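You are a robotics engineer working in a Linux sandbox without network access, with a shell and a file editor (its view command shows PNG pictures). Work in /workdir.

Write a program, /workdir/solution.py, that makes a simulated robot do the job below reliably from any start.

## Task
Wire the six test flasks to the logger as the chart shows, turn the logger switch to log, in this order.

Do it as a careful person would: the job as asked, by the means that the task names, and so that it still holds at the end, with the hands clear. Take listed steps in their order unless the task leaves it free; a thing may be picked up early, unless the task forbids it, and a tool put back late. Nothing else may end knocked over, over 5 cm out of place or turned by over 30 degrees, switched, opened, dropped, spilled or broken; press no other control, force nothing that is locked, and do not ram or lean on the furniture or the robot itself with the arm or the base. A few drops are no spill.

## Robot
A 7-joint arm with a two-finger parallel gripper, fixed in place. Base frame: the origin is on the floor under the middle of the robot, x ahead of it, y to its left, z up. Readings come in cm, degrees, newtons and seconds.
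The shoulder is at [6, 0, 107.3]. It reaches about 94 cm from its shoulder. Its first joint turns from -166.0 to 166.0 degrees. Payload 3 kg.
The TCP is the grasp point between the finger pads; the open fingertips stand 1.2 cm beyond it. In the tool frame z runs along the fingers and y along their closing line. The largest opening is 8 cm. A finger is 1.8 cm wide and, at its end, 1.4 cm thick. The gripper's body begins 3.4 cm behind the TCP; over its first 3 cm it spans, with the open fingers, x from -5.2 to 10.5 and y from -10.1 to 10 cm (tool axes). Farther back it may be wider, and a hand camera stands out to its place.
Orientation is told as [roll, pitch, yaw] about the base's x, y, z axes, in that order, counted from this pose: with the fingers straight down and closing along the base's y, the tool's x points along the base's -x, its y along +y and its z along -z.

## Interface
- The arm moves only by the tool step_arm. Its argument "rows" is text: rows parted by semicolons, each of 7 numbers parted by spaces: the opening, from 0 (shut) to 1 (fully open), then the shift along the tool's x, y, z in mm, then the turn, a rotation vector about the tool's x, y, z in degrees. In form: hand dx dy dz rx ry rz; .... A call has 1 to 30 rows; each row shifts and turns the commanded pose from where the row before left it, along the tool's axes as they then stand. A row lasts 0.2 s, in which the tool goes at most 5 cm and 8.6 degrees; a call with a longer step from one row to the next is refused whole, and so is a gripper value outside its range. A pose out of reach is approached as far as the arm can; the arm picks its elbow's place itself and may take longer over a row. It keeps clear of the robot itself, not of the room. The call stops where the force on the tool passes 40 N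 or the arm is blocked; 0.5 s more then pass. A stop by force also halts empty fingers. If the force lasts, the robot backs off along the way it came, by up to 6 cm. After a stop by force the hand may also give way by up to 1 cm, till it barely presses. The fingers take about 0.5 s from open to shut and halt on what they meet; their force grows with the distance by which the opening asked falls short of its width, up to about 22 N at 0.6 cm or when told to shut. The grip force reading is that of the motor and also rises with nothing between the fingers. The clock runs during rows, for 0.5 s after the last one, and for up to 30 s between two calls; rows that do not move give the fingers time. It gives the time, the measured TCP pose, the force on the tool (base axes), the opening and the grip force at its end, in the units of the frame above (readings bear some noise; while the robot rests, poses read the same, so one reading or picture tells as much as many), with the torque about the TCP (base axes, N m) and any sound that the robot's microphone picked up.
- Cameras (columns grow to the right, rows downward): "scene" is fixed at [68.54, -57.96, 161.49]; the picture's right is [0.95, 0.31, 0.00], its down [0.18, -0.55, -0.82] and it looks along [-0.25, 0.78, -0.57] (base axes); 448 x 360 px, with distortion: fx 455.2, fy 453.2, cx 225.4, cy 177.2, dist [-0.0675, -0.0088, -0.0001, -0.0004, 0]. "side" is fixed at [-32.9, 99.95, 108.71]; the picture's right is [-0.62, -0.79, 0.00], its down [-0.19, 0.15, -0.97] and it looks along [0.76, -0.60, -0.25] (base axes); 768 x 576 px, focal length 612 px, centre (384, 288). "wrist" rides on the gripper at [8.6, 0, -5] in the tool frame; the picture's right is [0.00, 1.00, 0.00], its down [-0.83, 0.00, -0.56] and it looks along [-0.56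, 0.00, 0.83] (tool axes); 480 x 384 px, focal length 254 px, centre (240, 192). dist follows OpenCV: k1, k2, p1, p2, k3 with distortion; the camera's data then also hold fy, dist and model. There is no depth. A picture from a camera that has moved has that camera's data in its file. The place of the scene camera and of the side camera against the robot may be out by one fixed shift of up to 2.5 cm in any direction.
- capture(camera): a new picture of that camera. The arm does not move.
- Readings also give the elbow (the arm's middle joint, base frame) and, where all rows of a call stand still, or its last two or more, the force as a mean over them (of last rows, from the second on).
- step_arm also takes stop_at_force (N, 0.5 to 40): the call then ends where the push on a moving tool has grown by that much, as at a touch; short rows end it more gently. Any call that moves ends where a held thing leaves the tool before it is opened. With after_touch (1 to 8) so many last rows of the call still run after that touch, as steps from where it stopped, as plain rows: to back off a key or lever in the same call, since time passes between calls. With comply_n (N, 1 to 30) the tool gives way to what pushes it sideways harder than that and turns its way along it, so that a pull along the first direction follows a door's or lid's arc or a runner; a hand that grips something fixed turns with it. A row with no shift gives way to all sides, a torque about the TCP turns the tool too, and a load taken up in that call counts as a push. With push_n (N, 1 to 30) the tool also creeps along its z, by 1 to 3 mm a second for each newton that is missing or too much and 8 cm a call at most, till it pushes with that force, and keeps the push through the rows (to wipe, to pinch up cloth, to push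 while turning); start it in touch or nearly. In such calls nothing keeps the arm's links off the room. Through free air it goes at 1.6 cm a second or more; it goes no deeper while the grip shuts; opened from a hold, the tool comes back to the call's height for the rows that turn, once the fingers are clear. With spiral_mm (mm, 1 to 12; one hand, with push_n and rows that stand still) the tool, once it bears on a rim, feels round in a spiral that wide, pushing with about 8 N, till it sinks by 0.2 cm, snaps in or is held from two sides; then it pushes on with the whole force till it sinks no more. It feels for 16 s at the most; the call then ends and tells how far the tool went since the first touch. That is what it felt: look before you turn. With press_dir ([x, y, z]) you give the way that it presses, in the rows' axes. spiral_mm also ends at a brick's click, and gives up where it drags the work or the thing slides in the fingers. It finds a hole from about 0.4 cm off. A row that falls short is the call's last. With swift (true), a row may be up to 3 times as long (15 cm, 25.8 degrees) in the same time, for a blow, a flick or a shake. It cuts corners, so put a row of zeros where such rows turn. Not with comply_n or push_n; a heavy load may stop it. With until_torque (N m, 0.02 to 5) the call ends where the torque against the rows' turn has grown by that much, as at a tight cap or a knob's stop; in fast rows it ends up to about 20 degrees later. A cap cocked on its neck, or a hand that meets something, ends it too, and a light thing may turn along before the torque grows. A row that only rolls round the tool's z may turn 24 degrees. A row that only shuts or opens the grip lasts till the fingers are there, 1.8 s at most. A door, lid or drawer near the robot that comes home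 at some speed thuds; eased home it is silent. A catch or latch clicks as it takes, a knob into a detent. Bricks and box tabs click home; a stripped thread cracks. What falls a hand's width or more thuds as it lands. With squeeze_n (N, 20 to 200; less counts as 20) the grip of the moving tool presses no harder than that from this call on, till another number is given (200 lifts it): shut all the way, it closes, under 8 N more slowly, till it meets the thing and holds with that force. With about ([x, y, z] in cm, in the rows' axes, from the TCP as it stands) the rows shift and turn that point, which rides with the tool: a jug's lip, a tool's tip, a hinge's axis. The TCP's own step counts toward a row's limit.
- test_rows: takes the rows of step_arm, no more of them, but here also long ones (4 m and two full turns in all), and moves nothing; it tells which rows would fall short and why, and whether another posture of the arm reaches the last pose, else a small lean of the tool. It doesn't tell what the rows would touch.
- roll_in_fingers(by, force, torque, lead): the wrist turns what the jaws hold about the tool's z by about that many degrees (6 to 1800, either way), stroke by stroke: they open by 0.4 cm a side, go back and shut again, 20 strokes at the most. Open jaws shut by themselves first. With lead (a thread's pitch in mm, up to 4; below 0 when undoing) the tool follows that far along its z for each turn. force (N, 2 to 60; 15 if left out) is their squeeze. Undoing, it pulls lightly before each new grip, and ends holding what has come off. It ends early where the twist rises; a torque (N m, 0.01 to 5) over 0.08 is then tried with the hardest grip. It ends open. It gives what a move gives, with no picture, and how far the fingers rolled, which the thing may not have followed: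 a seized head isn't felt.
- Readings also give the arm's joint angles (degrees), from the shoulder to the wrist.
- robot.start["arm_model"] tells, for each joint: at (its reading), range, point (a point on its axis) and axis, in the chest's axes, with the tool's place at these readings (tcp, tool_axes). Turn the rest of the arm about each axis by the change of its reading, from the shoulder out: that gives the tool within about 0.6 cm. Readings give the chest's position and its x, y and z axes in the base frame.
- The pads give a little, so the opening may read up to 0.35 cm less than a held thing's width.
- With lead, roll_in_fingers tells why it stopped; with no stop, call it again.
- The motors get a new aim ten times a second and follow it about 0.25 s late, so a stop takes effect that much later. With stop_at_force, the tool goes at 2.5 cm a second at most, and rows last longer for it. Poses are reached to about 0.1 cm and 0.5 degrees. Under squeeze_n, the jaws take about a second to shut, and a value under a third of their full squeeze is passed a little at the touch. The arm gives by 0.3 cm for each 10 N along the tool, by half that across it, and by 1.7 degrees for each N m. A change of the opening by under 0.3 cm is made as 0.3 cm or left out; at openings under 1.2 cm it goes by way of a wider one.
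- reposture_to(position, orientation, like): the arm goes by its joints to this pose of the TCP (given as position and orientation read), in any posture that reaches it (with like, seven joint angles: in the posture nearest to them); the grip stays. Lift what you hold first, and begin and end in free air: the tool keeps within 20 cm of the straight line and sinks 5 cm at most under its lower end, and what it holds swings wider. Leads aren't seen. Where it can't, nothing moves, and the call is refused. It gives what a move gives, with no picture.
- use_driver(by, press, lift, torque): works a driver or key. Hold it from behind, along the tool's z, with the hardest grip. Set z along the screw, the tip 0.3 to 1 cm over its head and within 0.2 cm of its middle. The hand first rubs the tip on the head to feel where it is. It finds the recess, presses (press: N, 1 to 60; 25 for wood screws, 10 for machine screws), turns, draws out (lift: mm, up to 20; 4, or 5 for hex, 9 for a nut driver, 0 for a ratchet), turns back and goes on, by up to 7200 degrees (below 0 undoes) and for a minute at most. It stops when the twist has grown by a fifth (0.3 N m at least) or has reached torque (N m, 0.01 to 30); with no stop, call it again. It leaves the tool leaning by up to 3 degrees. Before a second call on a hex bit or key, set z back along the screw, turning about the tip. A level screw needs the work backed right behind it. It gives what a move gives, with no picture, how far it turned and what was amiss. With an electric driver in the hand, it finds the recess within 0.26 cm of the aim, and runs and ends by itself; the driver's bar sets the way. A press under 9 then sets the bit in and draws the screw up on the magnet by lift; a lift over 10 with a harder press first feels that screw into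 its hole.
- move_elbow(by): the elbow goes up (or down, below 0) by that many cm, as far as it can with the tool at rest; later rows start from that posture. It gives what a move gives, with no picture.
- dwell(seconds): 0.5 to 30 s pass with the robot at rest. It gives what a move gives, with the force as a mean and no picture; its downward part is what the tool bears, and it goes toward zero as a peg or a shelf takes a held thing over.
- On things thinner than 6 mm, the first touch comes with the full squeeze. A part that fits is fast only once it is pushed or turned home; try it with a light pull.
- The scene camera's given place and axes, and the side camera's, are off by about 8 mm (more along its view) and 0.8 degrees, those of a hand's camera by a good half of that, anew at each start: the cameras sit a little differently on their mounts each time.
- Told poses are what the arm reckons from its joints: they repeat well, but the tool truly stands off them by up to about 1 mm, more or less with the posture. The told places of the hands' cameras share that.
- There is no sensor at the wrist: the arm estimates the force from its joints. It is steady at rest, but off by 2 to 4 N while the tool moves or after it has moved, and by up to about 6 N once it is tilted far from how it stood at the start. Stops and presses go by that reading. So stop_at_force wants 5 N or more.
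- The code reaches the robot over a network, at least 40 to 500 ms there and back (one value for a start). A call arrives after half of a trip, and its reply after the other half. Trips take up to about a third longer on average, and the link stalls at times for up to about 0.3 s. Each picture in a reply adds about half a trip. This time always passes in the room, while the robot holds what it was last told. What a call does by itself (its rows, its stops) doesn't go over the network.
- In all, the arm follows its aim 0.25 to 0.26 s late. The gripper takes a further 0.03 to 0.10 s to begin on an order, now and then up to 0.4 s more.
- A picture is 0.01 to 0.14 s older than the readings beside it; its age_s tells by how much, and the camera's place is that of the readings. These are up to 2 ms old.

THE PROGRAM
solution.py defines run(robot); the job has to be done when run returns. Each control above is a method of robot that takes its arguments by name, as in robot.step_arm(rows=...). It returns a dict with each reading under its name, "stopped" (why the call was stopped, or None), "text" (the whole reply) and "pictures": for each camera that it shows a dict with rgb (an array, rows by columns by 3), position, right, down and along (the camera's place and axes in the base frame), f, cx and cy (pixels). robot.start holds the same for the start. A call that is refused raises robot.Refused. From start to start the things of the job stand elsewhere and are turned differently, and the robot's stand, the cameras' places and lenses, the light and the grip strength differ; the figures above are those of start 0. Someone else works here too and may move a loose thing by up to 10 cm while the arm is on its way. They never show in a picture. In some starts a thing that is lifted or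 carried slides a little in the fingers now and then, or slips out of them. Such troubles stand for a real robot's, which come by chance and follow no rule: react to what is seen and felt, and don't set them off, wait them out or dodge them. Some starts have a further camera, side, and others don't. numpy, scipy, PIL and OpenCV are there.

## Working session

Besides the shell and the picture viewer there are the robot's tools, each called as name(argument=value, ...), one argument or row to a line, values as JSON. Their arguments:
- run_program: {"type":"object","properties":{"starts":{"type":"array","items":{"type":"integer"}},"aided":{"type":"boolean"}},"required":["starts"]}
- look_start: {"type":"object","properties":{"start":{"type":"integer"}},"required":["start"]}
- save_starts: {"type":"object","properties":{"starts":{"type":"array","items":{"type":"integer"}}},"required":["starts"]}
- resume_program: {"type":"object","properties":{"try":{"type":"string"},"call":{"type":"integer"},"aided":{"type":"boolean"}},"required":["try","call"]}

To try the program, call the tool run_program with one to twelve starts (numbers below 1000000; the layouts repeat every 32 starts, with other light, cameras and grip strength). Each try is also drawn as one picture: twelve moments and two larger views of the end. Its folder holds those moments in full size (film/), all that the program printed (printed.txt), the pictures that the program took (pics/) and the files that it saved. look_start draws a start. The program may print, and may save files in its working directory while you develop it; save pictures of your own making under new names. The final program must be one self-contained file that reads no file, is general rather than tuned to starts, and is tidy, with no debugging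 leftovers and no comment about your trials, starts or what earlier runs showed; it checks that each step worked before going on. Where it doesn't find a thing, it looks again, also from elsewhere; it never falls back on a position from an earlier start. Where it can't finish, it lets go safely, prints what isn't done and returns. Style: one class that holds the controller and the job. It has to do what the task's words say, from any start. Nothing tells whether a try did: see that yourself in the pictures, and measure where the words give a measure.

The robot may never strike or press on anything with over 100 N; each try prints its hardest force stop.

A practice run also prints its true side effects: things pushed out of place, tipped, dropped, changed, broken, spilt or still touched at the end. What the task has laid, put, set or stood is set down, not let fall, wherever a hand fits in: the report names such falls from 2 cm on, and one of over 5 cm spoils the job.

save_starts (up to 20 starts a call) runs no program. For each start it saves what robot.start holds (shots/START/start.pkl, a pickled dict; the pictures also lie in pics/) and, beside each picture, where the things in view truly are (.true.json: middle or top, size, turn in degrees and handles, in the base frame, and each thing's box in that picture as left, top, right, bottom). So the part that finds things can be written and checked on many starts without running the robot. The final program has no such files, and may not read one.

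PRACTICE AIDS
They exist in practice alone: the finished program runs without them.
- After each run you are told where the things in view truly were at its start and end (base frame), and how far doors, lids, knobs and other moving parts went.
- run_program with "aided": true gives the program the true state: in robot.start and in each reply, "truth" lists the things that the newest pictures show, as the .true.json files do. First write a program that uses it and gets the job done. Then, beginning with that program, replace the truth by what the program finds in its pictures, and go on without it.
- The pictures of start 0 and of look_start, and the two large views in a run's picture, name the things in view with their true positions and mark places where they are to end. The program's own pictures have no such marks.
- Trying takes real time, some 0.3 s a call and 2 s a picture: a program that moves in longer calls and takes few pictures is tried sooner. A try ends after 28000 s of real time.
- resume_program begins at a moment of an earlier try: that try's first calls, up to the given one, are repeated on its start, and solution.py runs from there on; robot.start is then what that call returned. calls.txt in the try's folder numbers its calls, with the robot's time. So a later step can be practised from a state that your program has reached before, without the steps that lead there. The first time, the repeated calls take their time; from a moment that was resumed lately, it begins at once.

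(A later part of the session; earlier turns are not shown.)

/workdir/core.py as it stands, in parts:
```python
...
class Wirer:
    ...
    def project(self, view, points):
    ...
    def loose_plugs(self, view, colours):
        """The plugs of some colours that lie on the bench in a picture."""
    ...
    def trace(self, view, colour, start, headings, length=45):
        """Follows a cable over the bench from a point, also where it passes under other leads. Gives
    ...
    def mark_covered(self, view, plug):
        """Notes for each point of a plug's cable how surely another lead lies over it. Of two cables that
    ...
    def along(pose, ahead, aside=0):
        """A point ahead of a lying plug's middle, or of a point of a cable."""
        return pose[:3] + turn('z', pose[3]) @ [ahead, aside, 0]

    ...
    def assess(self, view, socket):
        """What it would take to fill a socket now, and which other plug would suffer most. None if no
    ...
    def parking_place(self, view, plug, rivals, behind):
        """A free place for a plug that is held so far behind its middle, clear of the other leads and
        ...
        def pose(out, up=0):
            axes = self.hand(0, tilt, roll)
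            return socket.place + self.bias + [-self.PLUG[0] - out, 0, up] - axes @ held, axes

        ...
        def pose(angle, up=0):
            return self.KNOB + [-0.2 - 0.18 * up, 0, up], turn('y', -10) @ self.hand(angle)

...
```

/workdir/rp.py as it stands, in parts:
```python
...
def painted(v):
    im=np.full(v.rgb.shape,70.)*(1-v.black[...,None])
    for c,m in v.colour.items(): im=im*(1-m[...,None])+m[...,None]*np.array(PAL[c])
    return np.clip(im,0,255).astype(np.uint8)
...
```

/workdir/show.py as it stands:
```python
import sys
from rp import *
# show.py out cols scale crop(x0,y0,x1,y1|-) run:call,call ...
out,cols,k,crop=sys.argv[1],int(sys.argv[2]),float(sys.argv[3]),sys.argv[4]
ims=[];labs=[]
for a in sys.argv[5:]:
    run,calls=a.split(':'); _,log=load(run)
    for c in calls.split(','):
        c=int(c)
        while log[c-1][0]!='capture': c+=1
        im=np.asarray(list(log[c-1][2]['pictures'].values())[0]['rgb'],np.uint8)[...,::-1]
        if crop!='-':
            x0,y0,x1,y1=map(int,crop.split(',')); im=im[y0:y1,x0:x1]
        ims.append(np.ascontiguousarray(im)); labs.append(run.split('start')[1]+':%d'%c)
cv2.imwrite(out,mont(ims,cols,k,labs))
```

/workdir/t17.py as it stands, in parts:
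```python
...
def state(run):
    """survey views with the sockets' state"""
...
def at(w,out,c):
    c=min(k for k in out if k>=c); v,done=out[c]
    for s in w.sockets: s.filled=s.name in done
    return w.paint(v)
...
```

run_program(
  starts=[188,220,133,134,139,172,141,157,137,135],
)

```text
start 188: the program ran to its end; ended at 458 s after 242 calls; force stops 0; side effects: none; picture: runs/021_start188/film.png
truly, at the start (base frame, cm): red lead middle [7.4, 57.1, 73.2]; red plug middle [6.4, 81.4, 73.6], turned -52.0 degrees; red plug middle [30.7, 50.5, 73.6], turned -55.0 degrees; yellow lead middle [16.0, 52.7, 73.3]; yellow plug middle [13.0, 71.2, 73.6], turned -44.0 degrees; yellow plug middle [35.7, 50.1, 73.6], turned -50.0 degrees; green lead middle [12.2, 58.5, 73.4]; green plug middle [10.1, 72.3, 73.6], turned -45.0 degrees; green plug middle [26.3, 57.0, 73.6], turned -45.0 degrees; blue lead middle [46.5, 31.4, 73.3]; blue plug middle [59.4, 25.5, 73.6], turned -61.0 degrees; blue plug middle [48.5, 45.4, 73.6], turned -61.0 degrees; white lead middle [46.4, 27.1, 73.2]; white plug middle [65.5, 24.5, 73.6], turned -44.0 degrees; white plug middle [43.1, 46.1, 73.6], turned -44.0 degrees; orange lead middle [38.1, 19.7, 71.3]
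truly, at the end (base frame, cm): red lead middle [14.5, 61.9, 77.1]; red plug middle [15.1, 81.6, 88.0], turned -45.0 degrees; red plug middle [37.0, 59.7, 77.0], turned -45.0 degrees; yellow lead middle [22.2, 59.0, 78.7]; yellow plug middle [21.1, 75.6, 88.0], turned -45.0 degrees; yellow plug middle [39.9, 56.9, 77.0], turned -45.0 degrees; green lead middle [22.9, 61.6, 80.8]; green plug middle [27.1, 69.6, 88.0], turned -45.0 degrees; green plug middle [34.2, 62.5, 77.0], turned -45.0 degrees; blue lead middle [46.6, 37.7, 79.3]; blue plug middle [55.4, 41.3, 88.0], turned -45.0 degrees; blue plug middle [48.4, 48.4, 77.0], turned -45.0 degrees; white lead middle [45.4, 37.2, 77.9]; white plug middle [61.4, 35.3, 88.0], turned -45.0 degrees; white plug middle [42.7, 54.0, 77.0], turned -45.0 degrees; orange lead middle [47.0, 29.3, 77.3]
All six flasks are wired and the logger is switched to LOG.

start 220: the program ran to its end; ended at 387 s after 242 calls; force stops 0; side effects: none; picture: runs/021_start220/film.png
truly, at the start (base frame, cm): red lead middle [7.4, 57.1, 73.2]; red plug middle [6.4, 81.4, 73.6], turned -52.0 degrees; red plug middle [30.7, 50.5, 73.6], turned -55.0 degrees; yellow lead middle [16.0, 52.7, 73.3]; yellow plug middle [13.0, 71.2, 73.6], turned -44.0 degrees; yellow plug middle [35.7, 50.1, 73.6], turned -50.0 degrees; green lead middle [12.2, 58.5, 73.4]; green plug middle [10.1, 72.3, 73.6], turned -45.0 degrees; green plug middle [26.3, 57.0, 73.6], turned -45.0 degrees; blue lead middle [46.5, 31.4, 73.3]; blue plug middle [59.4, 25.5, 73.6], turned -61.0 degrees; blue plug middle [48.5, 45.4, 73.6], turned -61.0 degrees; white lead middle [46.4, 27.1, 73.2]; white plug middle [65.5, 24.5, 73.6], turned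 -44.0 degrees; white plug middle [43.1, 46.1, 73.6], turned -44.0 degrees; orange lead middle [38.1, 19.7, 71.3]
truly, at the end (base frame, cm): red lead middle [14.4, 61.9, 77.2]; red plug middle [15.1, 81.6, 88.0], turned -45.0 degrees; red plug middle [37.0, 59.7, 77.0], turned -45.0 degrees; yellow lead middle [22.2, 59.0, 78.7]; yellow plug middle [21.1, 75.6, 88.0], turned -45.0 degrees; yellow plug middle [39.9, 56.9, 77.0], turned -45.0 degrees; green lead middle [22.8, 61.5, 81.0]; green plug middle [27.1, 69.6, 88.0], turned -45.0 degrees; green plug middle [34.2, 62.5, 77.0], turned -45.0 degrees; blue lead middle [46.3, 37.8, 79.2]; blue plug middle [55.4, 41.3, 88.0], turned -45.0 degrees; blue plug middle [48.4, 48.4, 77.0], turned -45.0 degrees; white lead middle [45.0, 37.2, 77.9]; white plug middle [61.4, 35.3, 88.0], turned -45.0 degrees; white plug middle [42.7, 54.0, 77.0], turned -45.0 degrees; orange lead middle [46.9, 29.3, 77.3]
All six flasks are wired and the logger is switched to LOG.

start 133: the program ran to its end; ended at 934 s after 559 calls; force stops 1, the hardest at 40 N; side effects: none; picture: runs/021_start133/film.png
truly, at the start (base frame, cm): red lead middle [16.9, 58.0, 73.4]; red plug middle [14.7, 82.6, 73.6], turned -49.0 degrees; red plug middle [40.1, 52.5, 73.6], turned -50.0 degrees; yellow lead middle [20.5, 52.0, 73.2]; yellow plug middle [22.4, 71.1, 73.6], turned -59.0 degrees; yellow plug middle [38.4, 44.5, 73.6], turned -62.0 degrees; green lead middle [17.1, 55.0, 73.5]; green plug middle [15.1, 69.5, 73.6], turned -42.0 degrees; green plug middle [30.5, 52.8, 73.6], turned -42.0 degrees; blue lead middle [48.2, 24.5, 73.5]; blue plug middle [62.0, 21.9, 73.7], turned -47.0 degrees;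 blue plug middle [46.8, 38.8, 73.7], turned -46.0 degrees; white lead middle [50.9, 29.2, 73.2]; white plug middle [69.5, 24.1, 73.6], turned -52.0 degrees; white plug middle [50.2, 48.4, 73.6], turned -52.0 degrees; orange lead middle [49.2, 25.7, 73.3]
truly, at the end (base frame, cm): red lead middle [23.1, 64.5, 76.5]; red plug middle [22.2, 81.6, 88.0], turned -45.0 degrees; red plug middle [44.1, 59.7, 77.0], turned -45.0 degrees; yellow lead middle [29.3, 59.2, 77.8]; yellow plug middle [28.2, 75.6, 88.0], turned -45.0 degrees; yellow plug middle [46.9, 56.9, 77.0], turned -45.0 degrees; green lead middle [30.5, 60.0, 80.2]; green plug middle [34.2, 69.6, 88.0], turned -45.0 degrees; green plug middle [41.3, 62.5, 77.0], turned -45.0 degrees; blue lead middle [50.8, 42.6, 82.3]; blue plug middle [62.5, 41.3, 88.0], turned -45.0 degrees; blue plug middle [55.4, 48.4, 77.0], turned -45.0 degrees; white lead middle [52.3, 36.4, 77.9]; white plug middle [68.5, 35.3, 88.0], turned -45.0 degrees; white plug middle [49.8, 54.0, 77.0], turned -45.0 degrees; orange lead middle [56.1, 34.0, 75.9]
All six flasks are wired and the logger is switched to LOG.

start 134: the program ran to its end; ended at 450 s after 277 calls; force stops 0; side effects: none; picture: runs/021_start134/film.png
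truly, at the start (base frame, cm): red lead middle [-0.2, 55.9, 73.2]; red plug middle [-2.4, 80.1, 73.6], turned -49.0 degrees; red plug middle [23.5, 50.3, 73.6], turned -49.0 degrees; yellow lead middle [2.5, 57.3, 73.2]; yellow plug middle [1.2, 76.5, 73.6], turned -50.0 degrees; yellow plug middle [21.2, 52.7, 73.6], turned -50.0 degrees; green lead middle [11.5, 59.1, 73.3]; green plug middle [4.4, 71.3, 73.6], turned -23.0 degrees; green plug middle [25.3, 62.4, 73.6], turned -23.0 degrees; blue lead middle [27.3, 28.7, 73.5]; blue plug middle [41.3, 28.6, 73.6], turned -36.0 degrees; blue plug middle [23.1, 42.6, 73.6], turned -34.0 degrees; white lead middle [34.5, 23.8, 73.3]; white plug middle [51.4, 18.9, 73.6], turned -44.0 degrees; white plug middle [33.8, 44.2, 73.6], turned -48.0 degrees; orange lead middle [36.4, 23.3, 73.3]
truly, at the end (base frame, cm): red lead middle [7.6, 61.7, 77.3]; red plug middle [8.0, 81.6, 88.0], turned -46.0 degrees; red plug middle [30.0, 59.7, 77.0], turned -45.0 degrees; yellow lead middle [15.3, 59.2, 78.2]; yellow plug middle [14.1, 75.6, 88.0], turned -45.0 degrees; yellow plug middle [32.8, 56.9, 77.0], turned -45.0 degrees; green lead middle [16.4, 60.0, 80.3]; green plug middle [20.1, 69.6, 88.0], turned -45.0 degrees; green plug middle [27.1, 62.5, 77.0], turned -45.0 degrees; blue lead middle [39.7, 37.6, 79.2]; blue plug middle [48.4, 41.3, 88.0], turned -45.0 degrees; blue plug middle [41.3, 48.4, 77.0], turned -45.0 degrees; white lead middle [37.7, 37.5, 78.0]; white plug middle [54.4, 35.3, 88.0], turned -45.0 degrees; white plug middle [35.6, 54.0, 77.0], turned -45.0 degrees; orange lead middle [41.1, 31.9, 77.8]
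All six flasks are wired and the logger is switched to LOG.

start 139: the program ran to its end; ended at 451 s after 242 calls; force stops 0; side effects: none; picture: runs/021_start139/film.png
truly, at the start (base frame, cm): red lead middle [7.2, 52.0, 73.1]; red plug middle [9.3, 76.2, 73.6], turned -58.0 degrees; red plug middle [29.5, 42.3, 73.6], turned -61.0 degrees; yellow lead middle [13.5, 48.2, 73.3]; yellow plug middle [6.1, 66.0, 73.6], turned -28.0 degrees; yellow plug middle [32.5, 50.1, 73.6], turned -30.0 degrees; green lead middle [16.9, 57.4, 73.3]; green plug middle [16.2, 71.5, 73.6], turned -50.0 degrees; green plug middle [30.7, 54.0, 73.6], turned -50.0 degrees; blue lead middle [47.0, 24.1, 73.4]; blue plug middle [60.0, 17.9, 73.7], turned -67.0 degrees; blue plug middle [49.4, 37.9, 73.6], turned -62.0 degrees; white lead middle [48.6, 22.7, 73.4]; white plug middle [68.0, 20.0, 73.6], turned -48.0 degrees; white plug middle [46.2, 41.7, 73.6], turned -40.0 degrees; orange lead middle [40.2, 21.2, 73.0]
truly, at the end (base frame, cm): red lead middle [18.7, 59.9, 77.2]; red plug middle [18.6, 78.1, 88.0], turned -45.0 degrees; red plug middle [40.6, 56.1, 77.0], turned -45.0 degrees; yellow lead middle [25.5, 55.4, 78.1]; yellow plug middle [24.7, 72.1, 88.0], turned -45.0 degrees; yellow plug middle [43.4, 53.3, 77.0], turned -45.0 degrees; green lead middle [27.0, 56.5, 80.3]; green plug middle [30.7, 66.0, 88.0], turned -45.0 degrees; green plug middle [37.8, 59.0, 77.0], turned -45.0 degrees; blue lead middle [49.3, 34.4, 79.8]; blue plug middle [59.0, 37.8, 88.0], turned -45.0 degrees; blue plug middle [51.9, 44.8, 77.0], turned -45.0 degrees; white lead middle [49.4, 32.5, 78.8]; white plug middle [65.0, 31.7, 88.0], turned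 -45.0 degrees; white plug middle [46.2, 50.5, 77.0], turned -45.0 degrees; orange lead middle [49.7, 26.9, 77.1]
All six flasks are wired and the logger is switched to LOG.

start 172: the program ran to its end; ended at 425 s after 259 calls; force stops 0; side effects: none; picture: runs/021_start172/film.png
truly, at the start (base frame, cm): red lead middle [33.4, 26.9, 73.0]; red plug middle [45.7, 47.9, 73.6], turned -85.0 degrees; red plug middle [49.3, 8.5, 73.6], turned -85.0 degrees; yellow lead middle [35.1, 31.6, 73.2]; yellow plug middle [50.0, 43.9, 73.6], turned -104.0 degrees; yellow plug middle [42.3, 13.7, 73.6], turned -104.0 degrees; green lead middle [39.7, 24.3, 73.3]; green plug middle [43.8, 37.9, 73.6], turned -70.0 degrees; green plug middle [51.5, 16.5, 73.6], turned -70.0 degrees; blue lead middle [41.2, -15.2, 73.3]; blue plug middle [46.8, -28.2, 73.6], turned -104.0 degrees; blue plug middle [52.2, -6.1, 73.6], turned -104.0 degrees; white lead middle [38.3, -17.6, 73.2]; white plug middle [49.0, -33.7, 73.6], turned -92.0 degrees; white plug middle [50.3, -2.6, 73.6], turned -92.0 degrees; orange lead middle [36.2, -18.3, 73.2]
truly, at the end (base frame, cm): red lead middle [46.5, 26.5, 78.1]; red plug middle [58.4, 42.0, 88.0], turned -90.0 degrees; red plug middle [58.4, 11.0, 77.0], turned -90.0 degrees; yellow lead middle [47.9, 20.8, 78.7]; yellow plug middle [58.4, 33.5, 88.0], turned -90.0 degrees; yellow plug middle [58.4, 7.0, 77.0], turned -90.0 degrees; green lead middle [49.5, 21.3, 79.3]; green plug middle [58.4, 25.0, 88.0], turned -90.0 degrees; green plug middle [58.4, 15.0, 77.0], turned -90.0 degrees; blue lead middle [49.4, -11.2, 79.5]; blue plug middle [58.4, -15.0, 88.0], turned -90.0 degrees; blue plug middle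 [58.4, -5.0, 77.0], turned -90.0 degrees; white lead middle [48.1, -10.7, 78.3]; white plug middle [58.4, -23.5, 88.0], turned -90.0 degrees; white plug middle [58.4, 3.0, 77.0], turned -90.0 degrees; orange lead middle [43.9, -17.6, 77.3]
All six flasks are wired and the logger is switched to LOG.

start 141: the program ran to its end; ended at 446 s after 262 calls; force stops 0; side effects: none; picture: runs/021_start141/film.png
truly, at the start (base frame, cm): red lead middle [-0.9, 53.5, 73.2]; red plug middle [-3.1, 77.7, 73.6], turned -49.0 degrees; red plug middle [22.8, 47.8, 73.6], turned -49.0 degrees; yellow lead middle [-2.6, 44.8, 72.4]; yellow plug middle [1.3, 63.8, 73.7], turned -62.0 degrees; yellow plug middle [14.0, 35.4, 73.6], turned -66.0 degrees; green lead middle [2.8, 58.1, 73.3]; green plug middle [0.1, 72.1, 73.6], turned -43.0 degrees; green plug middle [16.8, 56.7, 73.6], turned -43.0 degrees; blue lead middle [32.7, 23.7, 73.3]; blue plug middle [46.7, 21.3, 73.6], turned -46.0 degrees; blue plug middle [31.0, 37.8, 73.6], turned -46.0 degrees; white lead middle [30.6, 19.9, 73.3]; white plug middle [50.2, 18.4, 73.6], turned -42.0 degrees; white plug middle [26.4, 37.9, 73.7], turned -45.0 degrees; orange lead middle [29.2, 23.3, 73.3]
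truly, at the end (base frame, cm): red lead middle [4.1, 58.0, 77.2]; red plug middle [4.5, 78.1, 88.0], turned -45.0 degrees; red plug middle [26.4, 56.1, 77.0], turned -45.0 degrees; yellow lead middle [12.5, 56.9, 77.7]; yellow plug middle [10.5, 72.0, 88.0], turned -45.0 degrees; yellow plug middle [29.3, 53.3, 77.0], turned -45.0 degrees; green lead middle [13.0, 57.1, 79.4]; green plug middle [16.5, 66.0, 88.0], turned -45.0 degrees; green plug middle [23.6, 59.0, 77.0], turned -45.0 degrees; blue lead middle [35.6, 34.6, 79.5]; blue plug middle [44.8, 37.7, 88.0], turned -45.0 degrees; blue plug middle [37.8, 44.8, 77.0], turned -45.0 degrees; white lead middle [34.2, 34.4, 78.8]; white plug middle [50.8, 31.7, 88.0], turned -45.0 degrees; white plug middle [32.1, 50.5, 77.0], turned -45.0 degrees; orange lead middle [38.6, 28.6, 81.0]
All six flasks are wired and the logger is switched to LOG.

start 157: the program ran to its end; ended at 427 s after 257 calls; force stops 0; side effects: none; picture: runs/021_start157/film.png
truly, at the start (base frame, cm): red lead middle [9.0, 57.1, 73.2]; red plug middle [7.5, 81.4, 73.6], turned -50.0 degrees; red plug middle [32.6, 50.9, 73.6], turned -52.0 degrees; yellow lead middle [7.4, 55.3, 73.4]; yellow plug middle [5.8, 74.2, 73.6], turned -54.0 degrees; yellow plug middle [25.9, 50.4, 73.6], turned -49.0 degrees; green lead middle [15.3, 62.0, 73.3]; green plug middle [13.1, 76.0, 73.6], turned -45.0 degrees; green plug middle [29.3, 60.0, 73.6], turned -45.0 degrees; blue lead middle [42.7, 28.6, 73.3]; blue plug middle [54.8, 21.2, 73.6], turned -68.0 degrees; blue plug middle [46.4, 42.3, 73.6], turned -68.0 degrees; white lead middle [41.4, 23.8, 73.2]; white plug middle [60.2, 19.6, 73.6], turned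 -49.0 degrees; white plug middle [39.8, 43.0, 73.6], turned -49.0 degrees; orange lead middle [40.1, 36.9, 73.5]
truly, at the end (base frame, cm): red lead middle [14.5, 61.8, 77.2]; red plug middle [15.1, 81.6, 88.0], turned -45.0 degrees; red plug middle [37.0, 59.7, 77.0], turned -45.0 degrees; yellow lead middle [22.2, 59.0, 78.7]; yellow plug middle [21.1, 75.6, 88.0], turned -46.0 degrees; yellow plug middle [39.9, 56.9, 77.0], turned -45.0 degrees; green lead middle [23.5, 60.0, 80.2]; green plug middle [27.1, 69.6, 88.0], turned -45.0 degrees; green plug middle [34.2, 62.5, 77.0], turned -45.0 degrees; blue lead middle [46.6, 37.8, 79.1]; blue plug middle [55.4, 41.3, 88.0], turned -45.0 degrees; blue plug middle [48.4, 48.4, 77.0], turned -45.0 degrees; white lead middle [45.3, 37.3, 77.7]; white plug middle [61.4, 35.3, 88.0], turned -45.0 degrees; white plug middle [42.7, 54.0, 77.0], turned -45.0 degrees; orange lead middle [52.0, 32.7, 77.6]
All six flasks are wired and the logger is switched to LOG.

start 137: the program ran to its end; ended at 365 s after 232 calls; force stops 0; side effects: none; picture: runs/021_start137/film.png
truly, at the start (base frame, cm): red lead middle [50.9, 30.9, 71.5]; red plug middle [63.1, 51.8, 73.6], turned -86.0 degrees; red plug middle [66.1, 12.4, 73.6], turned -86.0 degrees; yellow lead middle [56.3, 32.2, 73.2]; yellow plug middle [67.3, 48.1, 73.6], turned -88.0 degrees; yellow plug middle [68.1, 17.0, 73.6], turned -88.0 degrees; green lead middle [60.0, 33.8, 73.3]; green plug middle [70.9, 42.9, 73.6], turned -103.0 degrees; green plug middle [65.6, 20.8, 73.6], turned -103.0 degrees; blue lead middle [61.2, -13.1, 73.3]; blue plug middle [70.8, -23.5, 73.6], turned -84.0 degrees; blue plug middle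 [68.4, -0.9, 73.6], turned -84.0 degrees; white lead middle [58.4, -12.3, 73.2]; white plug middle [69.3, -28.2, 73.6], turned -92.0 degrees; white plug middle [70.2, 2.9, 73.6], turned -92.0 degrees; orange lead middle [52.1, -18.0, 72.6]
truly, at the end (base frame, cm): red lead middle [64.0, 32.0, 77.3]; red plug middle [78.4, 47.0, 88.0], turned -90.0 degrees; red plug middle [78.4, 16.0, 77.0], turned -90.0 degrees; yellow lead middle [67.8, 26.1, 78.2]; yellow plug middle [78.4, 38.5, 88.0], turned -90.0 degrees; yellow plug middle [78.4, 12.0, 77.0], turned -90.0 degrees; green lead middle [69.0, 25.8, 80.2]; green plug middle [78.4, 30.0, 88.0], turned -90.0 degrees; green plug middle [78.4, 20.0, 77.0], turned -90.0 degrees; blue lead middle [69.6, -6.2, 79.3]; blue plug middle [78.4, -10.0, 88.0], turned -90.0 degrees; blue plug middle [78.4, 0.0, 77.0], turned -90.0 degrees; white lead middle [68.5, -6.0, 77.9]; white plug middle [78.4, -18.5, 88.0], turned -90.0 degrees; white plug middle [78.4, 8.0, 77.0], turned -90.0 degrees; orange lead middle [64.7, -13.1, 76.8]
All six flasks are wired and the logger is switched to LOG.

start 135: the program ran to its end; ended at 484 s after 297 calls; force stops 1, the hardest at 40 N; side effects: none; picture: runs/021_start135/film.png
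truly, at the start (base frame, cm): red lead middle [39.3, 31.5, 73.2]; red plug middle [49.7, 50.5, 73.6], turned -82.0 degrees; red plug middle [55.3, 11.4, 73.6], turned -82.0 degrees; yellow lead middle [46.7, 33.4, 73.2]; yellow plug middle [57.4, 49.4, 73.6], turned -86.0 degrees; yellow plug middle [58.5, 18.3, 73.6], turned -88.0 degrees; green lead middle [43.7, 32.7, 73.4]; green plug middle [53.9, 42.0, 73.6], turned -105.0 degrees; green plug middle [49.8, 19.4, 73.7], turned -105.0 degrees; blue lead middle [50.9, -11.0, 73.3]; blue plug middle [56.3, -24.0, 73.6], turned -104.0 degrees; blue plug middle [61.9, -2.0, 73.6], turned -104.0 degrees; white lead middle [45.5, -12.7, 73.2]; white plug middle [56.9, -28.3, 73.6], turned -90.0 degrees; white plug middle [56.9, 2.8, 73.6], turned -90.0 degrees; orange lead middle [34.0, -10.3, 70.2]
truly, at the end (base frame, cm): red lead middle [50.1, 33.3, 76.9]; red plug middle [63.4, 47.0, 88.0], turned -90.0 degrees; red plug middle [63.3, 16.0, 77.0], turned -90.0 degrees; yellow lead middle [52.6, 26.2, 78.3]; yellow plug middle [63.4, 38.5, 88.0], turned -90.0 degrees; yellow plug middle [63.4, 12.0, 77.0], turned -90.0 degrees; green lead middle [54.0, 25.9, 80.4]; green plug middle [63.4, 30.0, 88.0], turned -90.0 degrees; green plug middle [63.4, 20.0, 77.0], turned -90.0 degrees; blue lead middle [54.6, -6.3, 79.3]; blue plug middle [63.4, -10.0, 88.0], turned -90.0 degrees; blue plug middle [63.4, 0.0, 77.0], turned -90.0 degrees; white lead middle [53.6, -5.9, 77.7]; white plug middle [63.4, -18.5, 88.0], turned -90.0 degrees; white plug middle [63.4, 8.0, 77.0], turned -90.0 degrees; orange lead middle [48.9, -11.8, 77.3]
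All six flasks are wired and the logger is switched to LOG.
```

```bash
cd /workdir && python3 summ.py 021 14 | cut -c1-170; cp solution.py good_021_dev.py
```

```text
021_start133 ["RESULT ['flask D'] tries 11 moves 13", 'RESULT [] tries 12 moves 16'] ok
     @112 white 4 t0 cost 0.59
     @112 white 4 t0: HARDER [-0.35 -0.02 0.05] [-4.0, -4.1, 0.3] None
     @112 white 4 t0: HARDER [-0.29 0.02 0.04] [-3.2, -3.2, 2.5] snap
     TOW blue: BAD GRIP 0.0 0.35
     @213 STEREO 226 blue [ -15.34 -16.75 1.43 -151.69 -27.31 0. ] 0.68
     TOW blue: BAD GRIP 0.0 0.01
     @228 STEREO 241 blue [ -15.34 -16.76 1.29 -150.71 -30.39 0. ] 0.69
     @259 STEREO 265 blue [ -14.88 -17.11 1.19 -150.07 -18.14 0. ] 0.61
     TOW blue: BAD GRIP 0.0 -0.02
     @267 STEREO 280 blue [ -14.97 -17.07 1.32 -150.64 -29.56 0. ] 0.68
     TOW blue: BAD GRIP 0.0 -0.04
     @282 STEREO 295 blue [ -14.97 -17.06 1.19 -148.28 -27.26 0. ] 0.67
     TOW blue: BAD GRIP 0.0 -0.0
     @297 STEREO 310 blue [ -14.95 -17.05 1.13 -150.11 -9.81 0. ] 0.69
021_start134 ['RESULT [] tries 12 moves 4'] ok
021_start135 ['RESULT [] tries 13 moves 4'] ok
     @57 orange 5 t0: hover 60 None None
     @57 orange 5 t0: BAD GRIP 1.7 -0.05
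     @57 STEREO 70 orange [-20.21 -4.89 0.88 3.04 3.91 0. ] 0.64
     TOW orange: [stop #153] 10: F at 40 N (the
     @159 orange 5 t1: hover 162 None None
     @192 yellow B t0: HARDER [-0.58 0. -0.07] [-1.9, -1.9, -0.1] None
021_start137 ['RESULT [] tries 12 moves 0'] ok
     @19 white 4 t0: SPIRAL [-0.27 0.01 0.15] [-2.9, 0.3, 0.0] None
     @19 white 4 t0: HARDER [0.17 0.03 0.05] [-0.4, 1.1, -0.6] snap
021_start139 ['RESULT [] tries 12 moves 1'] ok
021_start141 ['RESULT [] tries 12 moves 2'] ok
     @69 white 4 t0: HARDER [-0.17 0.02 -0.01] [-2.6, -3.0, 1.5] snap
     @116 orange 5 t0: HARDER [ 0.1 -0.02 -0.05] [-1.2, -2.1, -0.5] snap
     @166 red A t0: HARDER [ 0.19 0. -0.04] [-2.4, -4.2, 1.7] snap
021_start157 ['RESULT [] tries 12 moves 2'] ok
021_start172 ['RESULT [] tries 12 moves 2'] ok
021_start188 ['RESULT [] tries 12 moves 1'] ok
     TOW green: SNAGGED [-23.09 23.84 2.18] [3.3, 1.8, 1.1]
021_start220 ['RESULT [] tries 12 moves 1'] ok
     TOW green: SNAGGED [-22.83 23.51 2.65] [7.1, -0.4, 0.6]
```

```bash
cd /workdir && awk '/^survey 1[89]/{p=1} p' runs/021_start133/dbg.txt | grep -E '^survey|^--|TOW|PARK|SNAG|BAD|UNSEEN|STEREO|stop #.*limit|pinch|leash|pinned|inspect|LOST|ASKEW' | cut -c1-140 | sed 's/  */ /g' | head -120
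```

```text
survey 19 re(-9.5,3.7,-6)0.81 or(-7.3,-2.3,-1)0.75 ye(-16.4,-0.6,-15)0.60 gr(-16.2,10.6,3)0.77 bl(-14.5,-10.8,2)0.77 wh(-5.2,-6.3,-8)0.74
 red grip 0.02 pinned 0.00 harm 1.00 green delay 0.13 #v
 orange grip 0.00 pinned 0.01 harm 2.00 blue delay 0.10 #v
 yellow grip 0.35 pinned 0.06 harm 2.00 red delay 0.17 #v
 green grip 0.00 pinned 0.27 harm 0.00 red delay 0.21 #v
 blue grip 0.00 pinned 0.00 harm 0.00 red delay 0.19 #v
 white grip 0.00 pinned 0.23 harm 2.00 orange delay 0.06 #v
-- blue channel 6 try 0 {'tilt': 12.0, 'ahead': -0.5, 'aside': 0.0, 'opening': 2.4, 'cost': 0.0}
survey 35 re(-9.5,3.7,-6)0.80 or(-7.3,-2.3,-0)0.76 ye(-16.5,-0.6,-16)0.61 gr(-16.2,10.6,3)0.76 wh(-5.2,-6.3,-5)0.72
 red grip 0.00 pinned 0.00 harm 1.00 green delay 0.13 #v
 orange grip 0.00 pinned 0.00 harm 1.00 white delay 0.10 #v
 yellow grip 0.74 pinned 0.07 harm 1.99 green delay 0.17 #v
 green grip 0.00 pinned 0.27 harm 0.00 red delay 0.21 #v
 white grip 0.00 pinned 0.11 harm 1.00 orange delay 0.06 #v
-- green channel 1 try 0 {'tilt': 12.0, 'ahead': -0.5, 'aside': 0.0, 'opening': 2.4, 'cost': 0.0}
survey 51 re(-9.5,3.7,-7)0.80 or(-7.3,-2.3,-1)0.75 ye(-16.3,-0.6,-17)0.60 wh(-5.2,-6.3,-5)0.71
 red grip 0.02 pinned 0.00 harm 0.00 orange delay 0.12 #v
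 orange grip 0.00 pinned 0.00 harm 1.00 white delay 0.10 #v
 yellow grip 0.79 pinned 0.07 harm 0.98 red delay 0.17 #v
 white grip 0.00 pinned 0.11 harm 1.00 orange delay 0.06 #v
-- red channel 2 try 0 {'tilt': 12.0, 'ahead': -0.5, 'aside': 0.0, 'opening': 2.4, 'cost': 0.02}
survey 67 or(-7.3,-2.3,-0)0.76 ye(-16.5,-0.6,-16)0.60 wh(-5.2,-6.3,-5)0.79
 orange grip 0.00 pinned 0.00 harm 1.00 white delay 0.10 #v
 yellow grip 0.80 pinned 0.00 harm 0.00 orange delay 0.17 #v
 white grip 0.00 pinned 0.10 harm 1.00 orange delay 0.06 #v
 PARK white [-5.16 -6.29 -5.1 ] [-10. -20.] 0.0 0.14
survey 79 or(-7.3,-2.3,-1)0.75 ye(-16.5,-0.6,-17)0.61 wh(-10.9,-18.7,-44)0.62
 orange grip 0.00 pinned 0.00 harm 0.00 yellow delay 0.10 #v
 yellow grip 0.77 pinned 0.00 harm 0.00 orange delay 0.17 #v
 white grip 0.66 pinned 0.26 harm 1.00 orange delay 0.12 #v
-- orange channel 5 try 0 {'tilt': 12.0, 'ahead': -0.5, 'aside': 0.0, 'opening': 2.4, 'cost': 0.0}
survey 95 ye(-16.4,-0.6,-16)0.63 wh(-10.9,-18.7,-44)0.61
 yellow grip 0.01 pinned 0.00 harm 0.00 white delay 0.17 #v
 white grip 0.67 pinned 0.00 harm 0.00 yellow delay 0.12 #v
-- yellow channel 3 try 0 {'tilt': 12.0, 'ahead': -0.5, 'aside': 0.0, 'opening': 2.4, 'cost': 0.01}
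survey 112 wh(-10.9,-18.7,-45)0.63
 white grip 0.59 pinned 0.11 harm 0.00 None delay 0.12 #v
-- white channel 4 try 0 {'tilt': 12.0, 'ahead': -0.5, 'aside': 0.0, 'opening': 2.4, 'cost': 0.59}
survey 137 re(-6.3,42.9,-5)0.81 ye(-8.9,29.6,-14)0.67 gr(-15.0,33.0,30)0.72
 red grip 0.45 pinned 0.00 harm 1.00 green delay 0.25 #v
 yellow grip 0.07 pinned 0.35 harm 1.50 green delay 0.23 #v
 green grip 0.29 pinned 0.00 harm 0.00 red delay 0.25 #v
-- green flask C try 0 {'tilt': 12.0, 'ahead': -0.1, 'aside': 0.0, 'opening': 2.4, 'cost': 0.29}
survey 153 re(-6.3,42.9,-5)0.82 ye(-9.2,29.8,-17)0.66
 red grip 0.34 pinned 0.00 harm 0.00 yellow delay 0.25 #v
 yellow grip 0.12 pinned 0.26 harm 0.00 red delay 0.23 #v
-- red flask A try 0 {'tilt': 24.0, 'ahead': -1.2, 'aside': 0.0, 'opening': 2.4, 'cost': 0.34}
survey 169 ye(-9.2,29.8,-15)0.67
 yellow grip 0.04 pinned 0.34 harm 0.00 None delay 0.23 #v
-- yellow flask B try 0 {'tilt': 12.0, 'ahead': -0.5, 'aside': 0.0, 'opening': 2.4, 'cost': 0.04}
survey 185 or(-7.9,-42.0,-22)0.78 bl(-10.4,-19.1,-149)0.57 wh(-8.7,-37.1,-14)0.63
 orange grip 0.00 pinned 0.01 harm 1.00 white delay 0.26 #v
 blue grip 3.54 pinned 0.00 harm 0.00 orange delay 0.20 #v
 white grip 0.02 pinned 0.31 harm 1.92 orange delay 0.23 #v
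 PARK orange [ -7.86 -41.97 -21.97] [-15. -40.] 0.0 0.24
survey 197 or(-14.3,-41.8,-33)0.78 bl(-10.3,-19.0,-149)0.58 wh(-8.7,-37.1,-16)0.60
 orange grip 0.00 pinned 0.01 harm 1.00 white delay 0.33 #v
 blue grip 3.50 pinned 0.00 harm 0.00 orange delay 0.20 #v
 white grip 0.03 pinned 0.24 harm 1.53 blue delay 0.23 #v
-- orange flask F try 0 {'tilt': 12.0, 'ahead': -0.5, 'aside': 0.0, 'opening': 2.4, 'cost': 0.0}
survey 213 bl(-14.6,-16.0,-142)0.53 bl(-2.3,-3.4,-139)0.44 wh(-8.7,-37.1,-15)0.66
 blue grip 3.47 pinned 0.00 harm 0.00 white delay 0.25 #v
 white grip 0.13 pinned 0.80 harm 0.75 blue delay 0.23 #v
 TOW blue [ -14.63 -15.99 -141.88] [-21. -12.] [-10.62 -11.51 47.12] 6.1 0.17 3.47
 pinch 216 -0.8 0.93442374
 BAD GRIP 0.0 0.35
 STEREO 226 blue [ -15.34 -16.75 1.43 -151.69 -27.31 0. ] 0.68
survey 228 bl(-15.1,-16.4,-148)0.56 bl(-2.2,-4.4,-135)0.40 wh(-8.7,-37.1,-14)0.57
 blue grip 3.57 pinned 0.00 harm 0.00 white delay 0.25 #v
 white grip 0.15 pinned 0.58 harm 0.50 blue delay 0.23 #v
 TOW blue [ -15.14 -16.44 -148.32] [-10. -11.] [-11.58 -13.61 44.43] 4.6 0.18 3.57
 pinch 231 -0.3 0.89258325
 BAD GRIP 0.0 0.01
 STEREO 241 blue [ -15.34 -16.76 1.29 -150.71 -30.39 0. ] 0.69
survey 243 bl(-15.1,-16.5,-151)0.55 wh(-8.6,-37.1,-14)0.63
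 blue grip 3.56 pinned 0.00 harm 0.00 white delay 0.25 #v
 white grip 0.15 pinned 0.25 harm 0.54 blue delay 0.23 #v
-- white flask E try 0 {'tilt': 12.0, 'ahead': -0.5, 'aside': 0.0, 'opening': 2.4, 'cost': 0.15}
survey 259 bl(-14.8,-16.8,-146)0.63 bl(-2.7,-5.4,84)0.41
 blue grip 3.38 pinned 0.00 harm 0.00 None delay 0.13 #v
 STEREO 265 blue [ -14.88 -17.11 1.19 -150.07 -18.14 0. ] 0.61
survey 267 bl(-14.9,-17.3,-159)0.73
 blue grip 3.94 pinned 0.00 harm 0.00 None delay 0.25 #v
 TOW blue [ -14.85 -17.26 -159.18] [-10. -13.] [-10.52 -15.98 27.08] 4.6 0.09 3.94
 pinch 270 1.7 0.67928416
 BAD GRIP 0.0 -0.02
 STEREO 280 blue [ -14.97 -17.07 1.32 -150.64 -29.56 0. ] 0.68
survey 282 bl(-14.8,-16.8,-146)0.62
 blue grip 3.92 pinned 0.00 harm 0.00 None delay 0.25 #v
 TOW blue [ -14.79 -16.82 -145.66] [-10. -13.] [ -8.58 -11.67 38.84] 8.1 0.27 3.92
 pinch 285 -0.7 0.9158278
 BAD GRIP 0.0 -0.04
 STEREO 295 blue [ -14.97 -17.06 1.19 -148.28 -27.26 0. ] 0.67
survey 297 bl(-14.8,-16.7,-148)0.60
 blue grip 3.94 pinned 0.00 harm 0.00 None delay 0.25 #v
 TOW blue [ -14.79 -16.75 -147.62] [-10. -13.] [-10.87 -13.56 41.38] 5.1 1.1 3.94
 pinch 300 -0.4 0.9022205
 BAD GRIP 0.0 -0.0
 STEREO 310 blue [ -14.95 -17.05 1.13 -150.11 -9.81 0. ] 0.69
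survey 312 bl(-14.8,-16.8,-147)0.61
 blue grip 3.90 pinned 0.00 harm 0.00 None delay 0.25 #v
 TOW blue [ -14.78 -16.78 -146.68] [-10. -13.] [ -8.56 -11.66 40.82] 8.1 1.3 3.9
 pinch 315 -0.5 0.9473433
 [stop #318] stopped in row 1: the force on the tool passed its limit at 40 N (the 
 BAD GRIP 0.0 0.17
 STEREO 327 blue [ -14.95 -17.08 1.16 -152.05 -26.26 0. ] 0.68
survey 329 bl(-14.8,-16.8,-145)0.61 bl(-2.8,-5.4,82)0.42
 blue grip 3.42 pinned 0.00 harm 0.00 None delay 0.13 #v
 TOW blue [-2.77 -5.38 82.47] [-10. -13.] [ -6.81 -10.09 43.47] 7.1 2.31 3.42
 pinch 332 -0.6 0.95082086
 BAD GRIP 0.0 0.03
 STEREO 342 blue [ -14.79 -17.13 0.94 -155.28 -9.32 0. ] 0.71
survey 344 bl(-14.7,-16.9,-147)0.60 bl(-2.7,-5.6,89)0.42
 blue grip 3.48 pinned 0.00 harm 0.00 None delay 0.13 #v
 STEREO 350 blue [ -14.78 -17.11 1.15 -154.67 -28.57 0. ] 0.58
survey 352 bl(-14.7,-17.3,-161)0.74
 blue grip 3.96 pinned 0.00 harm 0.00 None delay 0.25 #v
 TOW blue [ -14.75 -17.3 -161.14] [-10. -13.] [ -8.63 -15.05 32.36] 6.6 0.17 3.96
 pinch 355 2.0 0.34539872
 BAD GRIP 0.0 0.03
```

```bash
cd /workdir && python3 show.py m.png 4 0.75 0,0,480,330 021_start133:185,197,213,216,259,270,285,332 && awk '/^survey 352/{p=1} p' runs/021_start133/dbg.txt | grep -E '^survey|^--|TOW|PARK|SNAG|BAD|UNSEEN|STEREO|stop #.*limit|leash|LOST|ASKEW' | cut -c1-110 | sed 's/  */ /g' | tail -n +5 | head -50
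```

```text
survey 367 bl(-14.6,-16.8,-149)0.60
 TOW blue [ -14.6 -16.83 -149.44] [-10. -13.] [-10.66 -13.7 41.06] 5.1 2.1 3.95
 BAD GRIP 0.0 -0.01
 STEREO 380 blue [ -14.79 -17.09 1.06 -154.18 0.76 0. ] 0.67
survey 382 bl(-14.6,-16.8,-148)0.60 bl(-2.7,-5.5,88)0.43
 STEREO 388 blue [ -14.78 -17.19 1.34 -156.45 -28.65 0. ] 0.61
survey 390 bl(-14.8,-17.3,-161)0.76
 TOW blue [ -14.75 -17.29 -160.79] [-10. -13.] [ -6.45 -13.91 15.71] 9.1 0.26 3.99
 BAD GRIP 0.0 -0.03
 STEREO 403 blue [ -14.84 -16.54 1.29 -162.13 -24.59 0. ] 0.67
survey 405 bl(-14.7,-16.2,-157)0.57 bl(-2.7,-5.7,92)0.42
 STEREO 411 blue [ -14.79 -16.54 1.27 -164.15 -27.71 0. ] 0.61
survey 413 bl(-14.7,-16.7,-170)0.73
 TOW blue [ -14.75 -16.74 -170.45] [-10. -13.] [-10.7 -16.32 9.55] 4.1 1.11 3.98
 BAD GRIP 0.0 -0.04
 STEREO 474 blue [ -15.39 -17.37 1.02 -164.2 -16.36 0. ] 0.71
survey 476 bl(-15.1,-17.1,-163)0.56
 TOW blue [ -15.1 -17.11 -163.03] [-10. -15.] [ -8.76 -14.06 30.47] 7.1 2.18 4.12
 BAD GRIP 0.0 0.01
 STEREO 489 blue [ -15.38 -17.39 1.1 -163.76 -18.04 0. ] 0.71
survey 491 bl(-15.1,-17.2,-159)0.56
 STEREO 497 blue [ -15.32 -17.43 1.14 -165.33 -9. 0. ] 0.57
survey 499 bl(-15.3,-17.6,-171)0.77
 TOW blue [ -15.34 -17.57 -170.55] [-10. -15.] [ -6.2 -15.35 8.95] 9.6 1.36 4.0
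 BAD GRIP 1.6 0.5
 STEREO 511 blue [ -14.93 -17.2 1.23 -162.46 -19.09 0. ] 0.68
survey 513 bl(-14.7,-16.9,-160)0.63
 TOW blue [ -14.66 -16.9 -160.08] [-10. -15.] [ -6.9 -13.26 33.43] 8.6 1.53 3.97
 leash 26.39 [ 4.25 2.88 11.99 15.34]
 SNAGGED [-18.12 -15. 2. ] [-2.6, 1.2, 5.2]
survey 525 bl(-17.5,-18.7,-109)0.75
-- blue flask D try 0 {'tilt': 12.0, 'ahead': -0.1, 'aside': 0.0, 'opening': 2.4, 'cost': 0.36}
```

View /workdir/m.png

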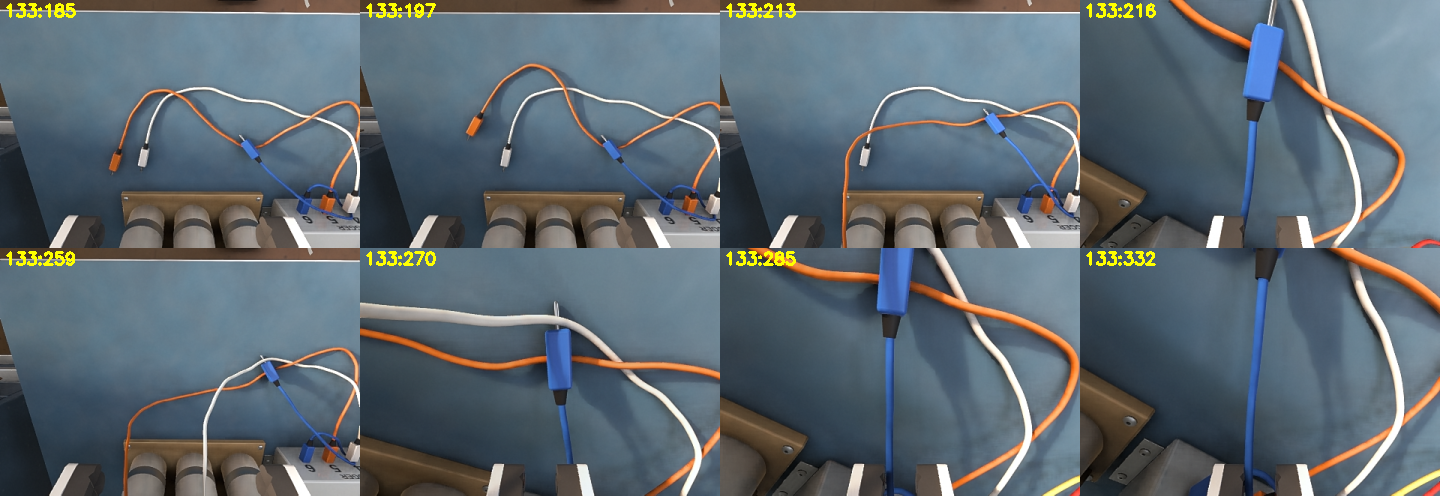

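```bash
cd /workdir && python3 show.py m.png 4 0.75 0,0,480,330 021_start133:67,79,112,120 021_start135:57,60,66,146 && awk '/^survey 57/{p=1} /^survey 176/{p=0} p' runs/021_start135/dbg.txt | grep -E '^survey|^--|TOW|PARK|SNAG|BAD|UNSEEN|STEREO|stop #.*limit|leash|LOST|ASKEW|pinch' | cut -c1-130 | sed 's/  */ /g' | head -40
```

```text
survey 57 re(-9.7,1.3,9)0.80 or(-20.1,-5.0,4)0.53 ye(-6.5,8.2,2)0.78 gr(-15.2,9.3,-16)0.78 bl(-11.9,-12.9,-1)0.83
-- orange channel 5 try 0 {'tilt': 12.0, 'ahead': -0.5, 'aside': 0.0, 'opening': 2.4, 'cost': 0.02}
 BAD GRIP 1.7 -0.05
 STEREO 70 orange [-20.21 -4.89 0.88 3.04 3.91 0. ] 0.64
survey 72 re(-9.7,1.3,9)0.80 or(-20.1,-5.0,4)0.54 ye(-6.5,8.2,2)0.78 gr(-15.2,9.3,-17)0.78 bl(-11.9,-12.9,-1)0.82
 PARK green [-15.22 9.33 -16.79] [-10. 14.] 0.3 0.43
survey 84 re(-9.7,1.3,9)0.79 or(-20.1,-4.9,3)0.53 ye(-6.5,8.2,0)0.78 gr(-10.2,13.9,5)0.81 bl(-11.9,-12.9,-0)0.83
-- red channel 2 try 0 {'tilt': 12.0, 'ahead': -0.5, 'aside': 0.0, 'opening': 2.4, 'cost': 0.13}
survey 100 or(-20.1,-4.9,4)0.53 ye(-6.5,8.2,-1)0.76 gr(-10.2,13.9,5)0.83 bl(-11.9,-12.9,-1)0.83
-- yellow channel 3 try 0 {'tilt': 12.0, 'ahead': -0.5, 'aside': 0.0, 'opening': 2.4, 'cost': 0.24}
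survey 116 or(-20.1,-4.9,1)0.53 gr(-5.5,12.6,31)0.79 bl(-11.9,-12.9,-1)0.83
-- green channel 1 try 0 {'tilt': 12.0, 'ahead': -1.2, 'aside': 0.0, 'opening': 2.4, 'cost': 0.4}
survey 132 or(-20.1,-4.9,3)0.55 bl(-11.9,-12.9,-1)0.83
-- blue channel 6 try 0 {'tilt': 12.0, 'ahead': -0.5, 'aside': 0.0, 'opening': 2.4, 'cost': 0.0}
survey 148 or(-20.2,-5.0,5)0.53
 TOW orange [-20.22 -4.97 4.67] [-21. 0.] [-24.31 -5.1 -2.83] 4.1 0.26 1.31
 pinch 151 0.0 0.84013736
 [stop #153] stopped in row 10: the force on the tool passed its limit at 40 N (the
survey 159 or(-21.0,0.3,4)0.51
-- orange channel 5 try 1 {'tilt': 12.0, 'ahead': -0.5, 'aside': 0.0, 'opening': 2.4, 'cost': 0.09}
```

View /workdir/m.png

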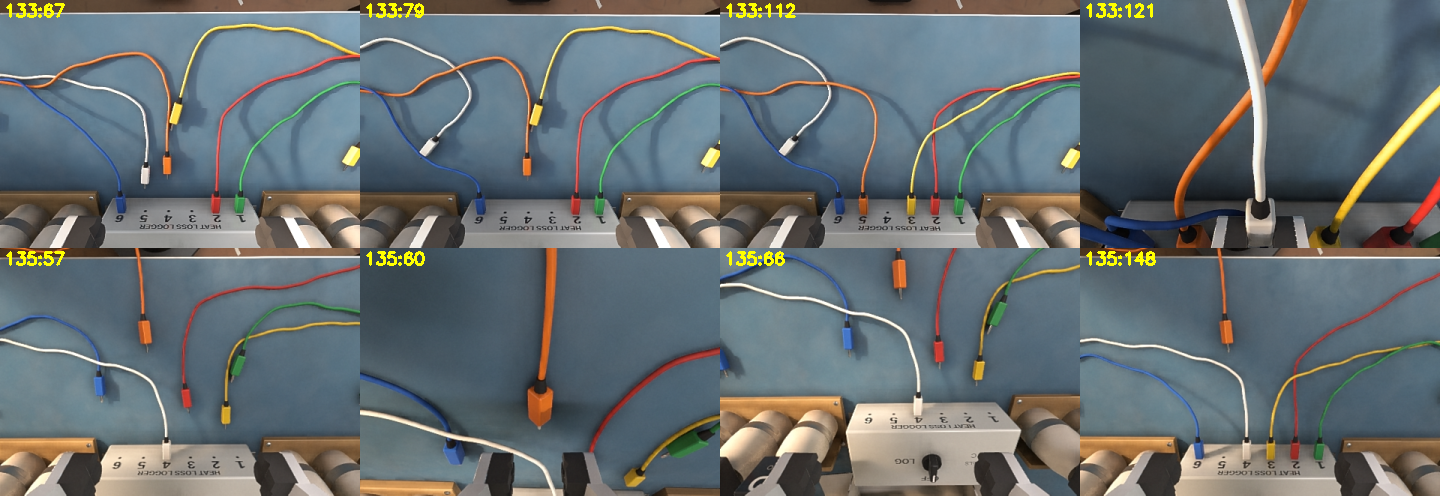

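```bash
cd /workdir && cat > t39.py <<'EOF'
from t17 import *
w,out=state('021_start133'); ims=[]
for c in (67,112):
    v=at(w,out,c); im=painted(v)
    for p in ([-10,-20,.65],[-7.5,-20,.65],[-12.5,-20,.65]): cv2.circle(im,tuple(np.int32(w.project(v,np.array(p)))),3,(255,0,255),-1)
    ims.append(im[:300])
    if c==67:
        v.plugs=w.loose_plugs(v,list(w.COLOURS))
        for p in v.plugs: p.cable=w.trace(v,p.colour,w.along(p.pose,-2.6),[p.pose[3]+180])
        for p in v.plugs: w.mark_covered(v,p)
        opts=list(filter(None,(w.assess(v,s) for s in w.sockets if not s.filled and s.name[0]=='c')))
        wh=next(o.plug for o in opts if o.plug.colour=='white')
        print(w.parking_place(v,wh,[o for o in opts if o.plug is not wh],0))
        for o in opts:
            for q in o.trail: cv2.circle(im,tuple(np.int32(w.project(v,np.r_[q,0.2]))),1,(255,255,0),-1)
cv2.imwrite('m.png',np.hstack(ims))
EOF
python3 t39.py
```

```text
[-10.   -20.     0.65]
```

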